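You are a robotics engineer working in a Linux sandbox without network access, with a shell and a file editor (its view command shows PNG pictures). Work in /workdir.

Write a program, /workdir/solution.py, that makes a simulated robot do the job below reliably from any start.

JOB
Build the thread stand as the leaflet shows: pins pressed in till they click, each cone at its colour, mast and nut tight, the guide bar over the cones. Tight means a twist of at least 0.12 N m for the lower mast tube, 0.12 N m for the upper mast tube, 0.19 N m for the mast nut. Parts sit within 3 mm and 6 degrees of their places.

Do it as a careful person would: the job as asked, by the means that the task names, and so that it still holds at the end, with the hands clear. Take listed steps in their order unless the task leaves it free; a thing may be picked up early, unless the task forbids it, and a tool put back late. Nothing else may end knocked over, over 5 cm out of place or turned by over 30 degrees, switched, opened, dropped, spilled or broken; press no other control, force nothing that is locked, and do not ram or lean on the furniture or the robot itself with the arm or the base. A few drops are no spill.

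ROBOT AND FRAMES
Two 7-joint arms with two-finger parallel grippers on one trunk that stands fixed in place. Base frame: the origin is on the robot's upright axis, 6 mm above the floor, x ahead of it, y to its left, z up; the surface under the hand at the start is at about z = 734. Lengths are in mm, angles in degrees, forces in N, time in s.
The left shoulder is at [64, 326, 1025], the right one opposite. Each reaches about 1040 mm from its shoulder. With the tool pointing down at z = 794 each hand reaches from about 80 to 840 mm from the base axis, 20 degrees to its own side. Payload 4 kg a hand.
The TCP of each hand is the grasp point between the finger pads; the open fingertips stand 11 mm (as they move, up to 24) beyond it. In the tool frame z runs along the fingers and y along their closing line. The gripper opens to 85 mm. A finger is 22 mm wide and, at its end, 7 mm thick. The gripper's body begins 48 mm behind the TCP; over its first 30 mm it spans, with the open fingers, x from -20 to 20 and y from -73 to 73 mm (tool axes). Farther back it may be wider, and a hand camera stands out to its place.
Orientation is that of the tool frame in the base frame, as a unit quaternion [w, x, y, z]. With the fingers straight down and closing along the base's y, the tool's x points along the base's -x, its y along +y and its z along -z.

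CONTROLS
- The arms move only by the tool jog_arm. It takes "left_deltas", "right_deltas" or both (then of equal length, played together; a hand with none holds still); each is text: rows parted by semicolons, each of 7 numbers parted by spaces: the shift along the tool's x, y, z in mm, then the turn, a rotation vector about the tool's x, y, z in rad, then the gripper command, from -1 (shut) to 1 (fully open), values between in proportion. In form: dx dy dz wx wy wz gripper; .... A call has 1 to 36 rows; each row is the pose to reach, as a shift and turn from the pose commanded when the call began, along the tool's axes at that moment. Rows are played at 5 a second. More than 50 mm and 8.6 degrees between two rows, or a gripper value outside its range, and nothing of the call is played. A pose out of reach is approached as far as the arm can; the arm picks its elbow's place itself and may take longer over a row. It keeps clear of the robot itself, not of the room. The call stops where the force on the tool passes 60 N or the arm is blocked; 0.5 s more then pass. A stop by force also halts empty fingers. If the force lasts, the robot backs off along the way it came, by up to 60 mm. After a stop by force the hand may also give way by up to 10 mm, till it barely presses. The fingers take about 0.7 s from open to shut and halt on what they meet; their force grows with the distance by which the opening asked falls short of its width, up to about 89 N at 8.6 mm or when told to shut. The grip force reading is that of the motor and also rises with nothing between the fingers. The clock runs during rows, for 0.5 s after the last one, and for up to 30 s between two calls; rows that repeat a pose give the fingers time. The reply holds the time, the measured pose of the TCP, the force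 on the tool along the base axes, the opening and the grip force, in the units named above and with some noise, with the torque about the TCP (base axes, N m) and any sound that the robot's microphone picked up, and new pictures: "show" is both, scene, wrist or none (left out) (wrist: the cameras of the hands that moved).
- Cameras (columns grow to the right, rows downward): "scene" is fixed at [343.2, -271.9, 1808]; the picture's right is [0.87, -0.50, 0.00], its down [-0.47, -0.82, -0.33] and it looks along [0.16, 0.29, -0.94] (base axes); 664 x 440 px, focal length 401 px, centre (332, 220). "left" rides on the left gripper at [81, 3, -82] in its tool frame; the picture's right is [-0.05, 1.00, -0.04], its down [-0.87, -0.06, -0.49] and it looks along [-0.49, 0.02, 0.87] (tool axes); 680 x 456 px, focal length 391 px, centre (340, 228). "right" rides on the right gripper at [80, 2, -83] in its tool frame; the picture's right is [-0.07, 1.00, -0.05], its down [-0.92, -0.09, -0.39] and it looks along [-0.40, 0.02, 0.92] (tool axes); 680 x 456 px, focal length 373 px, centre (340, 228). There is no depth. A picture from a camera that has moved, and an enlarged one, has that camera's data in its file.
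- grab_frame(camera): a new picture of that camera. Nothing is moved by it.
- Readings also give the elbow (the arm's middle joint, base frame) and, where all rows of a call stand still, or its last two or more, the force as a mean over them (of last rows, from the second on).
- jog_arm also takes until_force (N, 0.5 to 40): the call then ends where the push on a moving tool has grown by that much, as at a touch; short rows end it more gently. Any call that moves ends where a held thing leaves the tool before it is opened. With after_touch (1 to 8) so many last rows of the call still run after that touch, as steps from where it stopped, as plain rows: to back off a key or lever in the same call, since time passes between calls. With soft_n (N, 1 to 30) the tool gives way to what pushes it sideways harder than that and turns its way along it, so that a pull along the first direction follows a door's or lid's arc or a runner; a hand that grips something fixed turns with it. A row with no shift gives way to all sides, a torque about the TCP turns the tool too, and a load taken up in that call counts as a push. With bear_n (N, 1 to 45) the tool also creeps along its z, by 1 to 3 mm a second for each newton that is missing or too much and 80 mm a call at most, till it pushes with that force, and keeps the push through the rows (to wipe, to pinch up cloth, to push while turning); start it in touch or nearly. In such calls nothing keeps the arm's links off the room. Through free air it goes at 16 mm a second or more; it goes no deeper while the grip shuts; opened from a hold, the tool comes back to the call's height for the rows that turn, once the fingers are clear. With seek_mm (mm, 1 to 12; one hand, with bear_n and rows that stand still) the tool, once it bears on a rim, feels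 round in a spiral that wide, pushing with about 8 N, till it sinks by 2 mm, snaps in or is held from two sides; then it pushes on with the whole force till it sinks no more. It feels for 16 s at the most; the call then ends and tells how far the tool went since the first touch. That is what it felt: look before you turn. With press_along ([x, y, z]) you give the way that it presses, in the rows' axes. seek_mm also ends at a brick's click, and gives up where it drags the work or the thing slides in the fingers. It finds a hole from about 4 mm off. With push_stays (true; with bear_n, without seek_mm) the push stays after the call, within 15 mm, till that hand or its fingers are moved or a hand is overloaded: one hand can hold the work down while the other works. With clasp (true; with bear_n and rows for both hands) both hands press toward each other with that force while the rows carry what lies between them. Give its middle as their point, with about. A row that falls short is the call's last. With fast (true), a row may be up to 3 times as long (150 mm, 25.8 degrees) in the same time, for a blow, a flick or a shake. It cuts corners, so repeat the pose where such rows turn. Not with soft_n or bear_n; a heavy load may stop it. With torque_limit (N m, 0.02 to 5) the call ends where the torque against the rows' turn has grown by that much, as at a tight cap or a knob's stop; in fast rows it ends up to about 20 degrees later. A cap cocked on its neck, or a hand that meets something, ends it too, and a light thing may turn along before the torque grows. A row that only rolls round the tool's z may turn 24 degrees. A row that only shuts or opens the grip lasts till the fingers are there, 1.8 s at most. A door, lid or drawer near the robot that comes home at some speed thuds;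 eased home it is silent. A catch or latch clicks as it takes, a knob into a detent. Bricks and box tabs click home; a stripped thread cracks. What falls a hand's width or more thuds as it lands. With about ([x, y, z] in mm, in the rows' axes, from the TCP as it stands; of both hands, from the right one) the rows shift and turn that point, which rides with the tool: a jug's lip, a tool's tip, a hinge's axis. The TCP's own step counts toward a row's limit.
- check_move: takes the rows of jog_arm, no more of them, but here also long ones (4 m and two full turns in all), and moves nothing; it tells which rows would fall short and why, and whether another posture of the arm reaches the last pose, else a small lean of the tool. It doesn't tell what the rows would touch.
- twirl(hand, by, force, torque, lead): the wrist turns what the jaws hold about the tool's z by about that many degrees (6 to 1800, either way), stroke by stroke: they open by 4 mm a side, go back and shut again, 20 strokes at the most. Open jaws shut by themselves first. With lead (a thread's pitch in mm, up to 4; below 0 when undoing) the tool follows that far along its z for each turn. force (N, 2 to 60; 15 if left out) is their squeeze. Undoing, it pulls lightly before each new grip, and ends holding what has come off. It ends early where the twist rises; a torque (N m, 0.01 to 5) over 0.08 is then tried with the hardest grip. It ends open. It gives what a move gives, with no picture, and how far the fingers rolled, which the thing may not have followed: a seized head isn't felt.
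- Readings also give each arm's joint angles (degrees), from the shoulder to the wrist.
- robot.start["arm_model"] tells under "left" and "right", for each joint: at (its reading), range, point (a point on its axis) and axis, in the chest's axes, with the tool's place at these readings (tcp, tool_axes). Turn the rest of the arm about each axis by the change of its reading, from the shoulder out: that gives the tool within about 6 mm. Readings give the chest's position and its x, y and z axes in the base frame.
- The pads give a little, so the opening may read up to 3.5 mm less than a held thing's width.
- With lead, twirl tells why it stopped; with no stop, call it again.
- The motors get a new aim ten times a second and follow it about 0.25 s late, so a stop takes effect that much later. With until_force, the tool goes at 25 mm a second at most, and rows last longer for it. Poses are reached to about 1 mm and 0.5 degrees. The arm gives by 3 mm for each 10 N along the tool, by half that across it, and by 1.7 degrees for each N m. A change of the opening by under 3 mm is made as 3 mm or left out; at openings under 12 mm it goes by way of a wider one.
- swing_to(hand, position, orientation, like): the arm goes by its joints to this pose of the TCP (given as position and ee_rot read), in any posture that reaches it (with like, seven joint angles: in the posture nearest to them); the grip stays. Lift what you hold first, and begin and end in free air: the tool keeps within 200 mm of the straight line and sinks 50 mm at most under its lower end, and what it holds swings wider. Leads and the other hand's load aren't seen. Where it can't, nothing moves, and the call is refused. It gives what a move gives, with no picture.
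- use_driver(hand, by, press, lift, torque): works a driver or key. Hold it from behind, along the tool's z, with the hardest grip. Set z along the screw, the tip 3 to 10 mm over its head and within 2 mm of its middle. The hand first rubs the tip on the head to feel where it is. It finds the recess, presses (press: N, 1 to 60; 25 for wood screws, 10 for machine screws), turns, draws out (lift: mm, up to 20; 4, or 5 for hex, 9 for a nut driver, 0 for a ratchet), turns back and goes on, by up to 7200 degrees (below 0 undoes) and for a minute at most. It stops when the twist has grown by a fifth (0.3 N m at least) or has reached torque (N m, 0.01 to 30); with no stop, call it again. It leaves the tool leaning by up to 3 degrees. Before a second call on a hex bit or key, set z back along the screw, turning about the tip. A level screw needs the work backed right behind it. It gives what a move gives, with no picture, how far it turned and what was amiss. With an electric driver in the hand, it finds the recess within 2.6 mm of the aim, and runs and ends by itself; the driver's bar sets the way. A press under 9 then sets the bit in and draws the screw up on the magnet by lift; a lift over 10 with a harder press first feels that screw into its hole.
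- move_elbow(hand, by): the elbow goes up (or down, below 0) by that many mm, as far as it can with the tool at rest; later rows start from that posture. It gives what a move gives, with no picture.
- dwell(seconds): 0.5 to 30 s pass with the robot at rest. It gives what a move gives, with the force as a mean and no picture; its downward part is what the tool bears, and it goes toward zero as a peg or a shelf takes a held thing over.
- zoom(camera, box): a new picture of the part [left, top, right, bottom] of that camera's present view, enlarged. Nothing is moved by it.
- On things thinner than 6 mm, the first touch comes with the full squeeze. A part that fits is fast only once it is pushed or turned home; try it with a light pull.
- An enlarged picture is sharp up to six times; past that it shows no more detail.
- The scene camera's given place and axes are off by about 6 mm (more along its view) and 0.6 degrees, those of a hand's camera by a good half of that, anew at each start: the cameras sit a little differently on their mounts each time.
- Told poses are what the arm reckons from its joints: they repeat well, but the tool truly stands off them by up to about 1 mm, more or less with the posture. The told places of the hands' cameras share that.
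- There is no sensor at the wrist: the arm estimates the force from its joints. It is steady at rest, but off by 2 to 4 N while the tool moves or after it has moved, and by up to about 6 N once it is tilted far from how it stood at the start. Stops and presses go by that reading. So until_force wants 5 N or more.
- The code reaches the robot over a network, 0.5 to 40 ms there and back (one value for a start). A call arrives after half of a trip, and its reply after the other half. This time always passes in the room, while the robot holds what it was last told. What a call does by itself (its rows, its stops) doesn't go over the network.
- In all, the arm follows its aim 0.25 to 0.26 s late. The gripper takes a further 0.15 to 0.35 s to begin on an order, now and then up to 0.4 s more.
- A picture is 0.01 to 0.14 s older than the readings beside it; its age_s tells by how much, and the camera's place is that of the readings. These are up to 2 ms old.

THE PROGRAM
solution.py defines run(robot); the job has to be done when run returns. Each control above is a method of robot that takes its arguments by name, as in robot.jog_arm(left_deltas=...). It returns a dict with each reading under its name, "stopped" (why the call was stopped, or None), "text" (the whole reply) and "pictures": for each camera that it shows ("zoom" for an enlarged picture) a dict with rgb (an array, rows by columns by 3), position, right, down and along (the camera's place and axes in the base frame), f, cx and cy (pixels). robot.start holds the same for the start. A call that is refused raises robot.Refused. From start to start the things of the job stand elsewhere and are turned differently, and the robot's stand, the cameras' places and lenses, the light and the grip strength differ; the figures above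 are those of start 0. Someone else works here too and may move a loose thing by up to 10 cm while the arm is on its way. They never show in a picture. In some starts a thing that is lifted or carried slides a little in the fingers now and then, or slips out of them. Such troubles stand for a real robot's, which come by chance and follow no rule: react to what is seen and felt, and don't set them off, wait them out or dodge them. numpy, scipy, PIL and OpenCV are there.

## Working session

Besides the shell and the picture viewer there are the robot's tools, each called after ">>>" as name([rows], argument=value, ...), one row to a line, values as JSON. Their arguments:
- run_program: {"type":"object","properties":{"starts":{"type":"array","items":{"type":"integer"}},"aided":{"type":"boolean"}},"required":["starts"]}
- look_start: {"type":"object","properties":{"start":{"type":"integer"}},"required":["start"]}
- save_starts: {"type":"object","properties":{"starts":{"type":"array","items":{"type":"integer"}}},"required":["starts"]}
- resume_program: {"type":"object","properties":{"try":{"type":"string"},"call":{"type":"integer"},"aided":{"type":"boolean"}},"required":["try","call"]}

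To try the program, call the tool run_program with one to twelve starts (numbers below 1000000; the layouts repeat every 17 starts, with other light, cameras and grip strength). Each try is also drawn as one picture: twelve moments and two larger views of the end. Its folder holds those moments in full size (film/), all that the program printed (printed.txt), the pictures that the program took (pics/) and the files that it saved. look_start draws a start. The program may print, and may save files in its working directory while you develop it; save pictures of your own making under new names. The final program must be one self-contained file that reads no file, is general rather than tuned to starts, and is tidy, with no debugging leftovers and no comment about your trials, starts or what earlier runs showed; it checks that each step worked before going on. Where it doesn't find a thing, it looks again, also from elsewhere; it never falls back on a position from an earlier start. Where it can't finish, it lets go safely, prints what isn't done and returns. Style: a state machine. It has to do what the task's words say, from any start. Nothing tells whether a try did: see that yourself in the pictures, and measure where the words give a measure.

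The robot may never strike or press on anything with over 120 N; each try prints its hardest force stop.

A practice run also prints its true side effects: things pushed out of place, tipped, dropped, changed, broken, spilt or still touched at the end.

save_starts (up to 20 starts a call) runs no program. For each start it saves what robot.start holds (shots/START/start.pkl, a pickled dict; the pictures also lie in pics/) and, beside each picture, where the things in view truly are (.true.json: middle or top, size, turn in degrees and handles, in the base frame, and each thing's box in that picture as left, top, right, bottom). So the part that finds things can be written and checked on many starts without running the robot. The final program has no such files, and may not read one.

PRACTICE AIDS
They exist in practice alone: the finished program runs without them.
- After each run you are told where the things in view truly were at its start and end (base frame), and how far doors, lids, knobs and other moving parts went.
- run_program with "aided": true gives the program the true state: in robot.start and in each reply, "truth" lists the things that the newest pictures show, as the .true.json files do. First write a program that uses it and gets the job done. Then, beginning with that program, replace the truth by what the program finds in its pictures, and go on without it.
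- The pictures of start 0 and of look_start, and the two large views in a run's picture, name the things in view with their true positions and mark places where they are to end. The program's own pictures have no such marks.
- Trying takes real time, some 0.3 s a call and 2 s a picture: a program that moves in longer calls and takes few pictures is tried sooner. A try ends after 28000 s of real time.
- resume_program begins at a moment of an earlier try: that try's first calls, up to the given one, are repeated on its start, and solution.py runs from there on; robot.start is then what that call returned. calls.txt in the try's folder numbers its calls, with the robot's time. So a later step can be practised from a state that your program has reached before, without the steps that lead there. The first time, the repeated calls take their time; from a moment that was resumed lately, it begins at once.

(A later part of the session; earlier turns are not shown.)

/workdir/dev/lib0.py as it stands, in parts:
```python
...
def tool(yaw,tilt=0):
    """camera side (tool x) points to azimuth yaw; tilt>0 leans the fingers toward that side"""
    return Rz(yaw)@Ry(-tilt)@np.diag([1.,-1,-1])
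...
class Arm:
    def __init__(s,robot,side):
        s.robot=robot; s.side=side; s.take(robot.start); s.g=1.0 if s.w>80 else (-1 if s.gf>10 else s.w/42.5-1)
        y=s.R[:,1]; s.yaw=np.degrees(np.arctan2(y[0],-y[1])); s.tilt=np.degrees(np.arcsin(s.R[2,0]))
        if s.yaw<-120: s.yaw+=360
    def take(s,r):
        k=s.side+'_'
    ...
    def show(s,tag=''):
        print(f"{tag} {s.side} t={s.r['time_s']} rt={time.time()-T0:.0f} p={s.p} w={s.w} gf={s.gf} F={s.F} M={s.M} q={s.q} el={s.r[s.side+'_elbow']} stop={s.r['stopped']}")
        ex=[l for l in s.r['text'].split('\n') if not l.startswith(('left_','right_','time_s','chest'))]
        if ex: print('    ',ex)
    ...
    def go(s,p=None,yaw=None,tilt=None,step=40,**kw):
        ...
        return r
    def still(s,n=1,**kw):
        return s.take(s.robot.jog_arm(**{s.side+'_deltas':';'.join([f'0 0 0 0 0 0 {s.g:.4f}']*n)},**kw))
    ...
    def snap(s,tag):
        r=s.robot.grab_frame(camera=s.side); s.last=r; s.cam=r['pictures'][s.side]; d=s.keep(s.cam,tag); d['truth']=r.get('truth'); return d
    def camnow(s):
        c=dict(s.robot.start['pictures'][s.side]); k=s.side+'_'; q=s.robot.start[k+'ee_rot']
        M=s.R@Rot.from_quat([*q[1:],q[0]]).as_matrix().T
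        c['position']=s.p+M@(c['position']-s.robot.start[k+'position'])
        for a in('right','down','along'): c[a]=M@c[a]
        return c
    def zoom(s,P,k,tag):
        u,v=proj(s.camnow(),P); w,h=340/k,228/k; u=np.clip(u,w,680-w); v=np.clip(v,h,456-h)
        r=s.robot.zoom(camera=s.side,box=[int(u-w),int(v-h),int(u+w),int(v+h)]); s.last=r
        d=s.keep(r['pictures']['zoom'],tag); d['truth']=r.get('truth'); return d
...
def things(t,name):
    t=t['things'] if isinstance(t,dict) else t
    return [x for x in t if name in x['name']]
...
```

>>> run_program(starts=[15], aided=true)

```text
start 15: the program ran to its end; ended at 7 s after 16 calls; force stops 0; side effects: none; picture: runs/006_start15/film.png
truly, at the start (base frame, mm): thread stand base middle [603.0, 19.0, 754.0], turned 60.0 degrees; cone holder middle [483.0, 441.0, 765.0], turned 150.0 degrees; red thread cone middle [451.0, -374.0, 793.0], turned -27.0 degrees; cone holder middle [480.0, 375.0, 765.0], turned -12.0 degrees; yellow thread cone middle [440.0, -257.0, 793.0], turned -94.0 degrees; cone holder middle [514.0, 250.0, 765.0], turned -154.0 degrees; green thread cone middle [595.0, -481.0, 784.0], turned -33.0 degrees; cone holder middle [456.0, 321.0, 765.0], turned -139.0 degrees; blue thread cone middle [586.0, -359.0, 793.0], turned 59.0 degrees; thread guide bar middle [616.0, 306.0, 756.0], turned 80.0 degrees; spool pin middle [559.0, 402.0, 790.0], turned -9.0 degrees; spool pin middle [573.0, 356.0, 788.0], turned -23.0 degrees; spool pin middle [547.0, 323.0, 790.0], turned 80.0 degrees; spool pin middle [541.0, 284.0, 790.0], turned -9.0 degrees; lower mast tube middle [522.0, -220.0, 804.0], turned 52.0 degrees; upper mast tube middle [611.0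, -191.0, 812.0], turned 137.0 degrees
truly, at the end (base frame, mm): thread stand base middle [603.0, 19.0, 754.0], turned 60.0 degrees; cone holder middle [483.0, 441.0, 765.0], turned 150.0 degrees; red thread cone middle [451.0, -374.0, 793.0], turned -27.0 degrees; cone holder middle [480.0, 375.0, 765.0], turned -12.0 degrees; yellow thread cone middle [440.0, -257.0, 793.0], turned -94.0 degrees; cone holder middle [514.0, 250.0, 765.0], turned -154.0 degrees; green thread cone middle [595.0, -481.0, 784.0], turned -33.0 degrees; cone holder middle [456.0, 321.0, 765.0], turned -139.0 degrees; blue thread cone middle [586.0, -359.0, 793.0], turned 59.0 degrees; thread guide bar middle [616.0, 306.0, 756.0], turned 80.0 degrees; spool pin middle [559.0, 402.0, 790.0], turned -9.0 degrees; spool pin middle [573.0, 356.0, 788.0], turned -23.0 degrees; spool pin middle [547.0, 323.0, 790.0], turned 80.0 degrees; spool pin middle [541.0, 284.0, 790.0], turned -9.0 degrees; lower mast tube middle [522.0, -220.0, 804.0], turned 52.0 degrees; upper mast tube middle [611.0, -191.0, 812.0], turned 137.0 degrees
[{'name': 'thread stand base', 'centre': [603.0, 19.0, 754.0], 'size': [268.0, 103.0, 28.0], 'yaw': 60.0, 'tilt': 0, 'foot_top_z': [740.0, 768.0]}, {'name': 'cone holder', 'centre': [483.0, 441.0, 765.0], 'size': [38.0, 38.0, 32.0], 'yaw': 150.0, 'tilt': 0, 'foot_top_z': [749.0, 781.0]}, {'name': 'r
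 left t=0.0 rt=0 p=[494.9 224.8 999.3] w=85.1 gf=0.0 F=[0. 0. 0.] M=[0. 0. 0.] q=[-22.7  32.7 -59.2  87.6  28.6  76.  140.6] el=[261.9, 423.9, 1382.0] stop=None
 right t=0.0 rt=0 p=[ 445.9 -112.6 1037.7] w=85.1 gf=0.1 F=[0. 0. 0.] M=[0. 0. 0.] q=[  6.1  22.7 -34.3  83.9  12.9  77.4 138.9] el=[219.1, -320.2, 1414.1] stop=None
left 1 left hand would fall short: row 1, 2 (row 1: joint 6, 7 at its end (1 is at the shoulder); short by 1.0 mm and 16.0 degrees; another posture of the arm reaches the last pose)
left -1 every row is in reach
right 1 every row is in reach
right -1 right hand would fall short: row 2 (row 2: joint 6, 7 at its end (1 is at the shoulder); short by 2.0 mm and 87.0 degrees; another posture of the arm reaches the last pose)
taken ['stopped', 'text', 'taken', 'truth', 'pictures']
 left t=1.3 rt=5 p=[494.7 225.  999.1] w=29.6 gf=0.3 F=[0.1 0.  0. ] M=[0.01 0.   0.01] q=[-22.7  32.7 -59.2  87.6  28.6  76.  140.6] el=[261.9, 423.9, 1382.0] stop=None
     ["left joints allow a turn about the tool's z of: [70.0, -350.0]"]
 left t=2.6 rt=7 p=[494.7 225.1 999.2] w=0.0 gf=57.6 F=[ 0.2 -0.2 -0.1] M=[0.02 0.04 0.  ] q=[-22.7  32.7 -59.2  87.6  28.6  76.  140.6] el=[261.9, 423.9, 1382.0] stop=None
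     ["left joints allow a turn about the tool's z of: [70.0, -350.0]"]
 left t=4.4 rt=10 p=[494.7 225.1 999.2] w=84.7 gf=0.1 F=[ 0.  -0.1  0. ] M=[ 0.02 -0.01  0.  ] q=[-22.7  32.7 -59.2  87.6  28.6  76.  140.6] el=[261.9, 423.9, 1382.0] stop=None
     ["left joints allow a turn about the tool's z of: [70.0, -350.0]"]
yaw-20 left t=5.5 rt=10 p=[494.7 324.7 999.5] w=84.7 gf=0.1 F=[-0.2 -0.2 -0.2] M=[ 0.23 -0.11  0.  ] q=[-40.9  35.2 -68.8  90.2  33.3  77.3 168.6] el=[232.9, 493.2, 1372.2] stop=None
     ["left joints allow a turn about the tool's z of: [30.0, -360.0]"]
yaw-20 right t=7.0 rt=12 p=[ 445.5 -262.6 1037.7] w=85.1 gf=0.1 F=[1.2 0.1 1.8] M=[-0.08  0.26 -0.19] q=[-12.2  14.2 -27.9  93.5   6.9  73.7 143. ] el=[157.1, -357.0, 1433.0] stop=None
     ["right joints allow a turn about the tool's z of: [330.0, -90.0]"]
```

```bash
cd /workdir; cat > dev/lt.py <<'E'
#!/usr/bin/env python3
"""lt.py run out cols scale [tag-regex]: tile pictures from log.pkl"""
import sys,re,glob,pickle,numpy as np,cv2
run,out,cols,sc=sys.argv[1],sys.argv[2],int(sys.argv[3]),float(sys.argv[4])
L=pickle.load(open(glob.glob(f'/workdir/runs/{run}*/log.pkl')[0],'rb'))
ims=[]
for k,d in enumerate(L):
    if 'rgb' not in d and 'png' not in d: continue
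    if len(sys.argv)>5 and not re.search(sys.argv[5],f"{k}:{d['tag']}"): continue
    i=d['rgb'][...,::-1].copy() if 'rgb' in d else cv2.imdecode(d['png'],1)[...,::-1].copy()
    if sc!=1: i=cv2.resize(i,None,fx=sc,fy=sc,interpolation=cv2.INTER_AREA if sc<1 else cv2.INTER_CUBIC)
    cv2.putText(i,f"{k}:{d['tag']}",(3,14),0,0.5,(0,255,255),1); ims.append(i)
H=max(i.shape[0] for i in ims);W=max(i.shape[1] for i in ims)
cols=min(cols,len(ims));rows=(len(ims)+cols-1)//cols
o=np.zeros((rows*H,cols*W,3),np.uint8)
for k,i in enumerate(ims): o[k//cols*H:k//cols*H+i.shape[0],k%cols*W:k%cols*W+i.shape[1]]=i
cv2.imwrite(out,o)
E
chmod +x dev/lt.py; dev/lt.py 006 v/a.png 3 1 'grip|open|tip|L_0'
```

```text
(no output)
```

View /workdir/v/a.png

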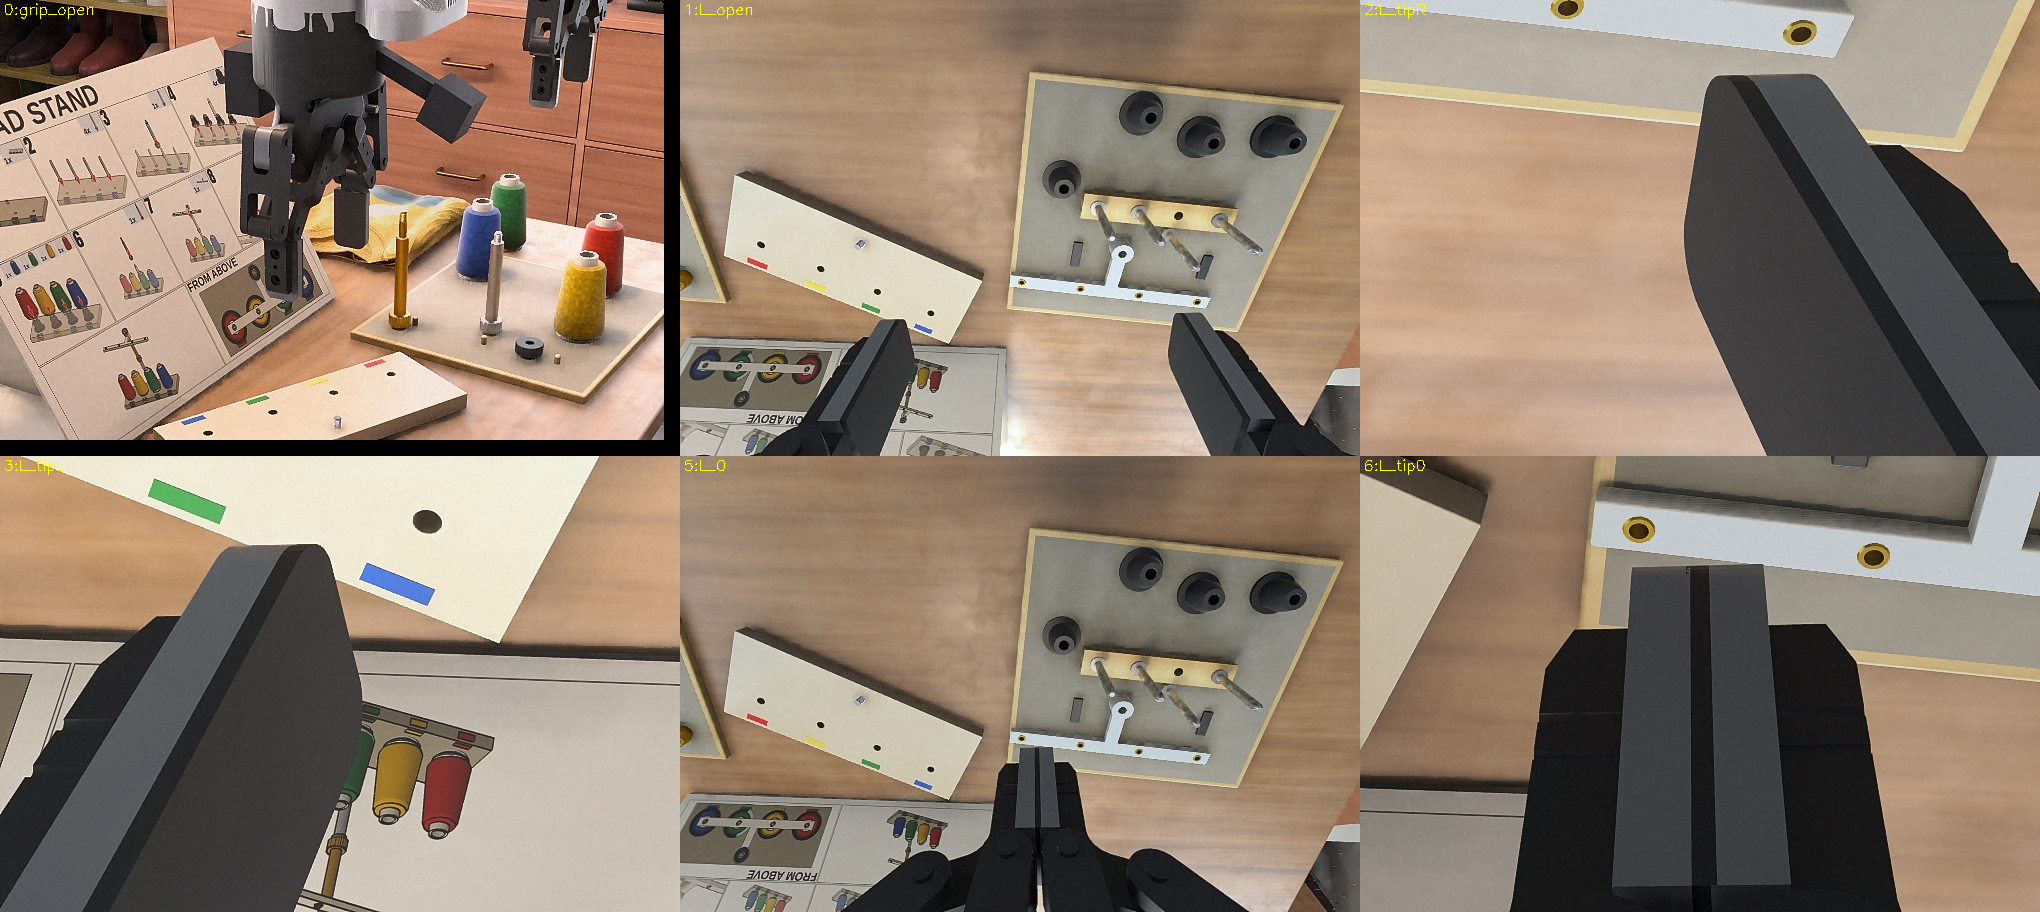

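```bash
cd /workdir && python3 - <<'E'
s=open('dev/lib0.py').read()
s=s.replace("        if s.yaw<-120: s.yaw+=360\n","        mid=(-40-s.q[6])*(1 if side=='left' else -1); s.yaw=mid+(s.yaw-mid+180)%360-180\n")
s=s.replace("    def still(s,","""    def look(s,P,yaw,tilt,dist):
        c=s.camnow(); cp=s.R.T@(c['position']-s.p); ca=s.R.T@c['along']; R=tool(yaw,tilt)
        s.go(np.array(P,float)-R@(cp+ca*dist),yaw,tilt); s.still(2); s.show(f'look {yaw} {tilt}')
    def still(s,""")
open('dev/lib0.py','w').write(s)
E
cat > dev/e2.py <<'E'
def main(robot):
    T=robot.start['truth']
    L=Arm(robot,'left'); R=Arm(robot,'right')
    B=np.array(things(T,'base')[0]['centre'])
    R.go([420,-400,1030],yaw=90); R.show()
    def cal(a,sg):
        for yaw,tilt,d in [(-180,0,300),(-180,25,300),(-180,-15,330),(-90,0,300),(-90,25,280),(-90,-15,330),(0,0,330),(0,25,300),(0,45,330),(90,25,280),(90,0,300),(90,0,400)]:
            a.look(B,yaw*sg,tilt,d); a.snap('cal')
    def part(a,P,k,tag,views):
        for yaw,tilt,d in views:
            a.look(P,yaw,tilt,d); a.zoom(P,k,tag)
    cal(L,1)
    P=things(T,'pin')[1]['centre']
    part(L,P,4,'pin',[(90,-30,330),(-90,-30,330),(-180,-30,330),(-180,20,280)])
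    P=things(T,'holder')[2]['centre']
    part(L,P,6,'holder',[(-180,20,280),(-180,-30,330),(-90,-30,330)])
    P=things(T,'bar')[0]['centre']
    part(L,P,2.2,'bar',[(-90,-30,330),(-90,25,300),(0,25,300),(0,-10,330)])
    L.zoom(np.array(P)+[-15,0,0],6,'barz')
    L.go([420,400,1030],yaw=-90,tilt=0); L.show()
    cal(R,-1)
    for n,k in [('lower',3),('upper',2.6),('yellow',3.5)]:
        P=np.array(things(T,n)[0]['centre'])
        for yaw,tilt,d in [(180,-35,300),(90,-35,300),(0,20,280)]:
            R.look(P,yaw,tilt,d); R.zoom(P,k,n)
            if n!='yellow' and yaw==180:
                R.zoom(P+[0,0,35],6,n+'top'); R.zoom(P-[0,0,35],6,n+'bot')
    part(R,[484,-208,755],6,'nut',[(180,20,280),(180,-30,330),(90,-30,330)])
E
cat dev/lib0.py dev/e2.py > solution.py
```

```text
(no output)
```

>>> run_program(starts=[15], aided=true)

```text
start 15: the program crashed; ended at 23 s after 23 calls; force stops 0; side effects: none; picture: runs/007_start15/film.png
truly, at the start (base frame, mm): thread stand base middle [603.0, 19.0, 754.0], turned 60.0 degrees; cone holder middle [483.0, 441.0, 765.0], turned 150.0 degrees; red thread cone middle [451.0, -374.0, 793.0], turned -27.0 degrees; cone holder middle [480.0, 375.0, 765.0], turned -12.0 degrees; yellow thread cone middle [440.0, -257.0, 793.0], turned -94.0 degrees; cone holder middle [514.0, 250.0, 765.0], turned -154.0 degrees; green thread cone middle [595.0, -481.0, 784.0], turned -33.0 degrees; cone holder middle [456.0, 321.0, 765.0], turned -139.0 degrees; blue thread cone middle [586.0, -359.0, 793.0], turned 59.0 degrees; thread guide bar middle [616.0, 306.0, 756.0], turned 80.0 degrees; spool pin middle [559.0, 402.0, 790.0], turned -9.0 degrees; spool pin middle [573.0, 356.0, 788.0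], turned -23.0 degrees; spool pin middle [547.0, 323.0, 790.0], turned 80.0 degrees; spool pin middle [541.0, 284.0, 790.0], turned -9.0 degrees; lower mast tube middle [522.0, -220.0, 804.0], turned 52.0 degrees; upper mast tube middle [611.0, -191.0, 812.0], turned 137.0 degrees
truly, at the end (base frame, mm): thread stand base middle [603.0, 19.0, 754.0], turned 60.0 degrees; cone holder middle [483.0, 441.0, 765.0], turned 150.0 degrees; red thread cone middle [451.0, -374.0, 793.0], turned -27.0 degrees; cone holder middle [480.0, 375.0, 765.0], turned -12.0 degrees; yellow thread cone middle [440.0, -257.0, 793.0], turned -94.0 degrees; cone holder middle [514.0, 250.0, 765.0], turned -154.0 degrees; green thread cone middle [595.0, -481.0, 784.0], turned -33.0 degrees; cone holder middle [456.0, 321.0, 765.0], turned -139.0 degrees; blue thread cone middle [586.0, -359.0, 793.0], turned 59.0 degrees; thread guide bar middle [616.0, 306.0, 756.0], turned 80.0 degrees; spool pin middle [559.0, 402.0, 790.0], turned -9.0 degrees; spool pin middle [573.0, 356.0, 788.0], turned -23.0 degrees; spool pin middle [547.0, 323.0, 790.0], turned 80.0 degrees; spool pin middle [541.0, 284.0, 790.0], turned -9.0 degrees; lower mast tube middle [522.0, -220.0, 804.0], turned 52.0 degrees; upper mast tube middle [611.0, -191.0, 812.0], turned 137.0 degrees
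]
look -180 -15 left t=11.4 rt=10 p=[493.1  36.3 954.9] w=85.1 gf=0.0 F=[ 0.9 -0.7  0.3] M=[ 0.09  0.08 -0.01] q=[  8.5  34.6 -49.7  91.5  43.1  61.2 109.2] el=[294.0, 302.9, 1374.0] stop=None
     ["left joints allow a turn about the tool's z of: [80.0, -360.0]"]
look -90 0 left t=15.7 rt=14 p=[587.1 -21.9 948.7] w=85.1 gf=0.0 F=[-0.3  0.7  0.4] M=[-0.09 -0.02 -0.08] q=[ 24.   52.7 -28.7  46.3  22.9  85.2  45.6] el=[365.9, 200.0, 1281.9] stop=None
     ["left joints allow a turn about the tool's z of: [140.0, -240.0]"]
look -90 25 left t=18.1 rt=17 p=[588.4  62.9 927.9] w=85.1 gf=0.1 F=[0.4 0.4 0.1] M=[ 0.01 -0.11  0.06] q=[ -8.6  47.1 -44.9  76.8   9.8  55.7  62.7] el=[361.0, 383.0, 1314.9] stop=None
     ["left joints allow a turn about the tool's z of: [140.0, -280.0]"]
look -90 -15 left t=21.8 rt=21 p=[586.4 -72.3 951.5] w=85.1 gf=0.1 F=[ 0.7 -1.7  0.6] M=[0.32 0.18 0.12] q=[ 39.9  69.6 -21.7   5.9  29.1 111.5  50. ] el=[366.0, 82.0, 1173.0] stop=None
     ["left joints allow a turn about the tool's z of: [120.0, -220.0]"]
look 0 0 left t=23.4 rt=23 p=[585.9 -71.3 951.4] w=85.1 gf=0.0 F=[ 0.7 -1.6  0.5] M=[0.3  0.04 0.05] q=[ 40.5  71.1 -21.    2.3  29.1 113.6  50.6] el=[366.2, 76.1, 1162.8] stop=None
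     ["left joints allow a turn about the tool's z of: [120.0, -220.0]"]
Traceback (most recent call last):
  File "solution.py", line 74, in run
    try: main(robot)
         ~~~~^^^^^^^
  File "solution.py", line 87, in main
    cal(L,1)
    ~~~^^^^^
  File "solution.py", line 83, in cal
    a.look(B,yaw*sg,tilt,d); a.snap('cal')
    ~~~~~~^^^^^^^^^^^^^^^^^
  File "solution.py", line 43, in look
    s.go(np.array(P,float)-R@(cp+ca*dist),yaw,tilt); s.still(2); s.show(f'look {yaw} {tilt}')
    ~~~~^^^^^^^^^^^^^^^^^^^^^^^^^^^^^^^^^^^^^^^^^^^
  File "solution.py", line 38, in go
    r=s.rows(P[:24],**k); P=P[24:]
  File "solution.py", line 29, in rows
    return s.take(s.robot.jog_arm(**{s.side+'_deltas':';'.join(t)},**kw))
                  ~~~~~~~~~~~~~~~^^^^^^^^^^^^^^^^^^^^^^^^^^^^^^^^^^^^^^^
Refused: row 1 steps farther than a row can; nothing moved
```

```bash
cd /workdir && python3 - <<'E'
s=open('dev/lib0.py').read()
s=s.replace("        s.go(np.array(P,float)-R@(cp+ca*dist),yaw,tilt); s.still(2); s.show(f'look {yaw} {tilt}')\n",
"""        p=np.array(P,float)-R@(cp+ca*dist)
        if s.reach(p,R)>715: print('skip',yaw,tilt,s.reach(p,R)); return False
        s.go(p,yaw,tilt); s.still(2); s.show(f'look {yaw} {tilt}'); return True
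    def reach(s,p,R): return np.linalg.norm(p-309.6*R[:,2]-[60,330 if s.side=='left' else -330,1025])
""")
s=s.replace("not l.startswith(('left_','right_','time_s','chest'))","not l.startswith(('left_','right_','time_s','chest')) and 'joints allow' not in l")
open('dev/lib0.py','w').write(s)
s=open('dev/e2.py').read()
s=s.replace("a.look(B,yaw*sg,tilt,d); a.snap('cal')","if a.look(B,yaw*sg,tilt,d): a.snap('cal')")
s=s.replace("a.look(P,yaw,tilt,d); a.zoom(P,k,tag)","if a.look(P,yaw,tilt,d): a.zoom(P,k,tag)")
s=s.replace("R.look(P,yaw,tilt,d); R.zoom(P,k,n)","if not R.look(P,yaw,tilt,d): continue\n            R.zoom(P,k,n)")
open('dev/e2.py','w').write(s)
E
cat dev/lib0.py dev/e2.py > solution.py
```

```text
(no output)
```

>>> run_program(starts=[15], aided=true)

```text
start 15: the program crashed; ended at 141 s after 109 calls; force stops 0; side effects: none; picture: runs/008_start15/film.png
truly, at the start (base frame, mm): thread stand base middle [603.0, 19.0, 754.0], turned 60.0 degrees; cone holder middle [483.0, 441.0, 765.0], turned 150.0 degrees; red thread cone middle [451.0, -374.0, 793.0], turned -27.0 degrees; cone holder middle [480.0, 375.0, 765.0], turned -12.0 degrees; yellow thread cone middle [440.0, -257.0, 793.0], turned -94.0 degrees; cone holder middle [514.0, 250.0, 765.0], turned -154.0 degrees; green thread cone middle [595.0, -481.0, 784.0], turned -33.0 degrees; cone holder middle [456.0, 321.0, 765.0], turned -139.0 degrees; blue thread cone middle [586.0, -359.0, 793.0], turned 59.0 degrees; thread guide bar middle [616.0, 306.0, 756.0], turned 80.0 degrees; spool pin middle [559.0, 402.0, 790.0], turned -9.0 degrees; spool pin middle [573.0, 356.0, 788.0], turned -23.0 degrees; spool pin middle [547.0, 323.0, 790.0], turned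 80.0 degrees; spool pin middle [541.0, 284.0, 790.0], turned -9.0 degrees; lower mast tube middle [522.0, -220.0, 804.0], turned 52.0 degrees; upper mast tube middle [611.0, -191.0, 812.0], turned 137.0 degrees
truly, at the end (base frame, mm): thread stand base middle [603.0, 19.0, 754.0], turned 60.0 degrees; cone holder middle [483.0, 441.0, 765.0], turned 150.0 degrees; red thread cone middle [451.0, -374.0, 793.0], turned -27.0 degrees; cone holder middle [480.0, 375.0, 765.0], turned -12.0 degrees; yellow thread cone middle [440.0, -257.0, 793.0], turned -94.0 degrees; cone holder middle [514.0, 250.0, 765.0], turned -154.0 degrees; green thread cone middle [595.0, -481.0, 784.0], turned -33.0 degrees; cone holder middle [456.0, 321.0, 765.0], turned -139.0 degrees; blue thread cone middle [586.0, -359.0, 793.0], turned 59.0 degrees; thread guide bar middle [616.0, 306.0, 756.0], turned 80.0 degrees; spool pin middle [559.0, 402.0, 790.0], turned -9.0 degrees; spool pin middle [573.0, 356.0, 788.0], turned -23.0 degrees; spool pin middle [547.0, 323.0, 790.0], turned 80.0 degrees; spool pin middle [541.0, 284.0, 790.0], turned -9.0 degrees; lower mast tube middle [522.0, -220.0, 804.0], turned 52.0 degrees; upper mast tube middle [611.0, -191.0, 812.0], turned 137.0 degrees
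el=[289.1, -130.2, 1316.0] stop=None
look 180 -35 right t=107.8 rt=117 p=[ 375.8 -212.5  941.1] w=85.1 gf=0.0 F=[1.  0.6 1.6] M=[-0.06  0.46 -0.22] q=[ 43.4  -1.1   3.4 143.8  67.7  23.6  79.4] el=[57.9, -339.0, 1445.0] stop=None
look 90 -35 right t=112.1 rt=124 p=[530.2 -73.7 941. ] w=85.1 gf=0.1 F=[ 0.  -0.4  1.5] M=[ 0.01  0.05 -0.22] q=[46.2 53.   9.2 52.5 19.3 97.6 49.5] el=[297.1, -91.0, 1277.1] stop=None
look 0 20 right t=116.7 rt=128 p=[ 493.2 -228.   982.2] w=85.1 gf=0.0 F=[ 2.  -1.5  0.7] M=[ 0.3   0.72 -0.11] q=[ 38.1  10.6  24.8 111.9   0.6  39.2 -14.8] el=[126.9, -285.1, 1438.0] stop=None
look 180 -35 right t=124.2 rt=136 p=[ 465.3 -182.8  949.5] w=85.1 gf=0.0 F=[ 2.1 -1.3 -0.5] M=[0.34 0.26 0.01] q=[ 33.2   8.9   0.7 130.2  60.9  20.5  93.2] el=[117.0, -299.1, 1441.0] stop=None
skip 90 -35 747.3187511893412
look 0 20 right t=131.5 rt=145 p=[ 581.3 -199.1  990.2] w=85.1 gf=0.1 F=[-0.3 -2.5  1.5] M=[ 0.36  0.32 -0.21] q=[37.4 22.2 28.  95.3 -7.9 45.4 -8.2] el=[191.9, -236.0, 1413.1] stop=None
look 180 -35 right t=138.8 rt=152 p=[ 316.3 -244.5  935.6] w=85.1 gf=0.1 F=[1.8 0.  0.4] M=[-0.01  0.49 -0.18] q=[ 26.7  -5.  -21.2 144.9  48.5  34.6  78.4] el=[28.1, -353.1, 1444.0] stop=None
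look 90 -35 right t=140.8 rt=155 p=[ 317.2 -242.6  935.3] w=85.1 gf=0.1 F=[ 0.2 -1.   1. ] M=[ 0.21  0.31 -0.07] q=[ 16.2  -4.9 -31.3 145.   49.1  33.4  78.5] el=[23.8, -347.2, 1444.1] stop=None
Traceback (most recent call last):
  File "solution.py", line 77, in run
    try: main(robot)
         ~~~~^^^^^^^
  File "solution.py", line 103, in main
    if not R.look(P,yaw,tilt,d): continue
           ~~~~~~^^^^^^^^^^^^^^
  File "solution.py", line 45, in look
    s.go(p,yaw,tilt); s.still(2); s.show(f'look {yaw} {tilt}'); return True
    ~~~~^^^^^^^^^^^^
  File "solution.py", line 38, in go
    r=s.rows(P[:24],**k); P=P[24:]
  File "solution.py", line 29, in rows
    return s.take(s.robot.jog_arm(**{s.side+'_deltas':';'.join(t)},**kw))
                  ~~~~~~~~~~~~~~~^^^^^^^^^^^^^^^^^^^^^^^^^^^^^^^^^^^^^^^
Refused: row 1 steps farther than a row can; nothing moved
```

```bash
cd /workdir; dev/lt.py 008 v/a.png 3 1 'pin|holder|bar'; dev/lt.py 008 v/b.png 3 1 'lower|upper|yellow'
```

```text
(no output)
```

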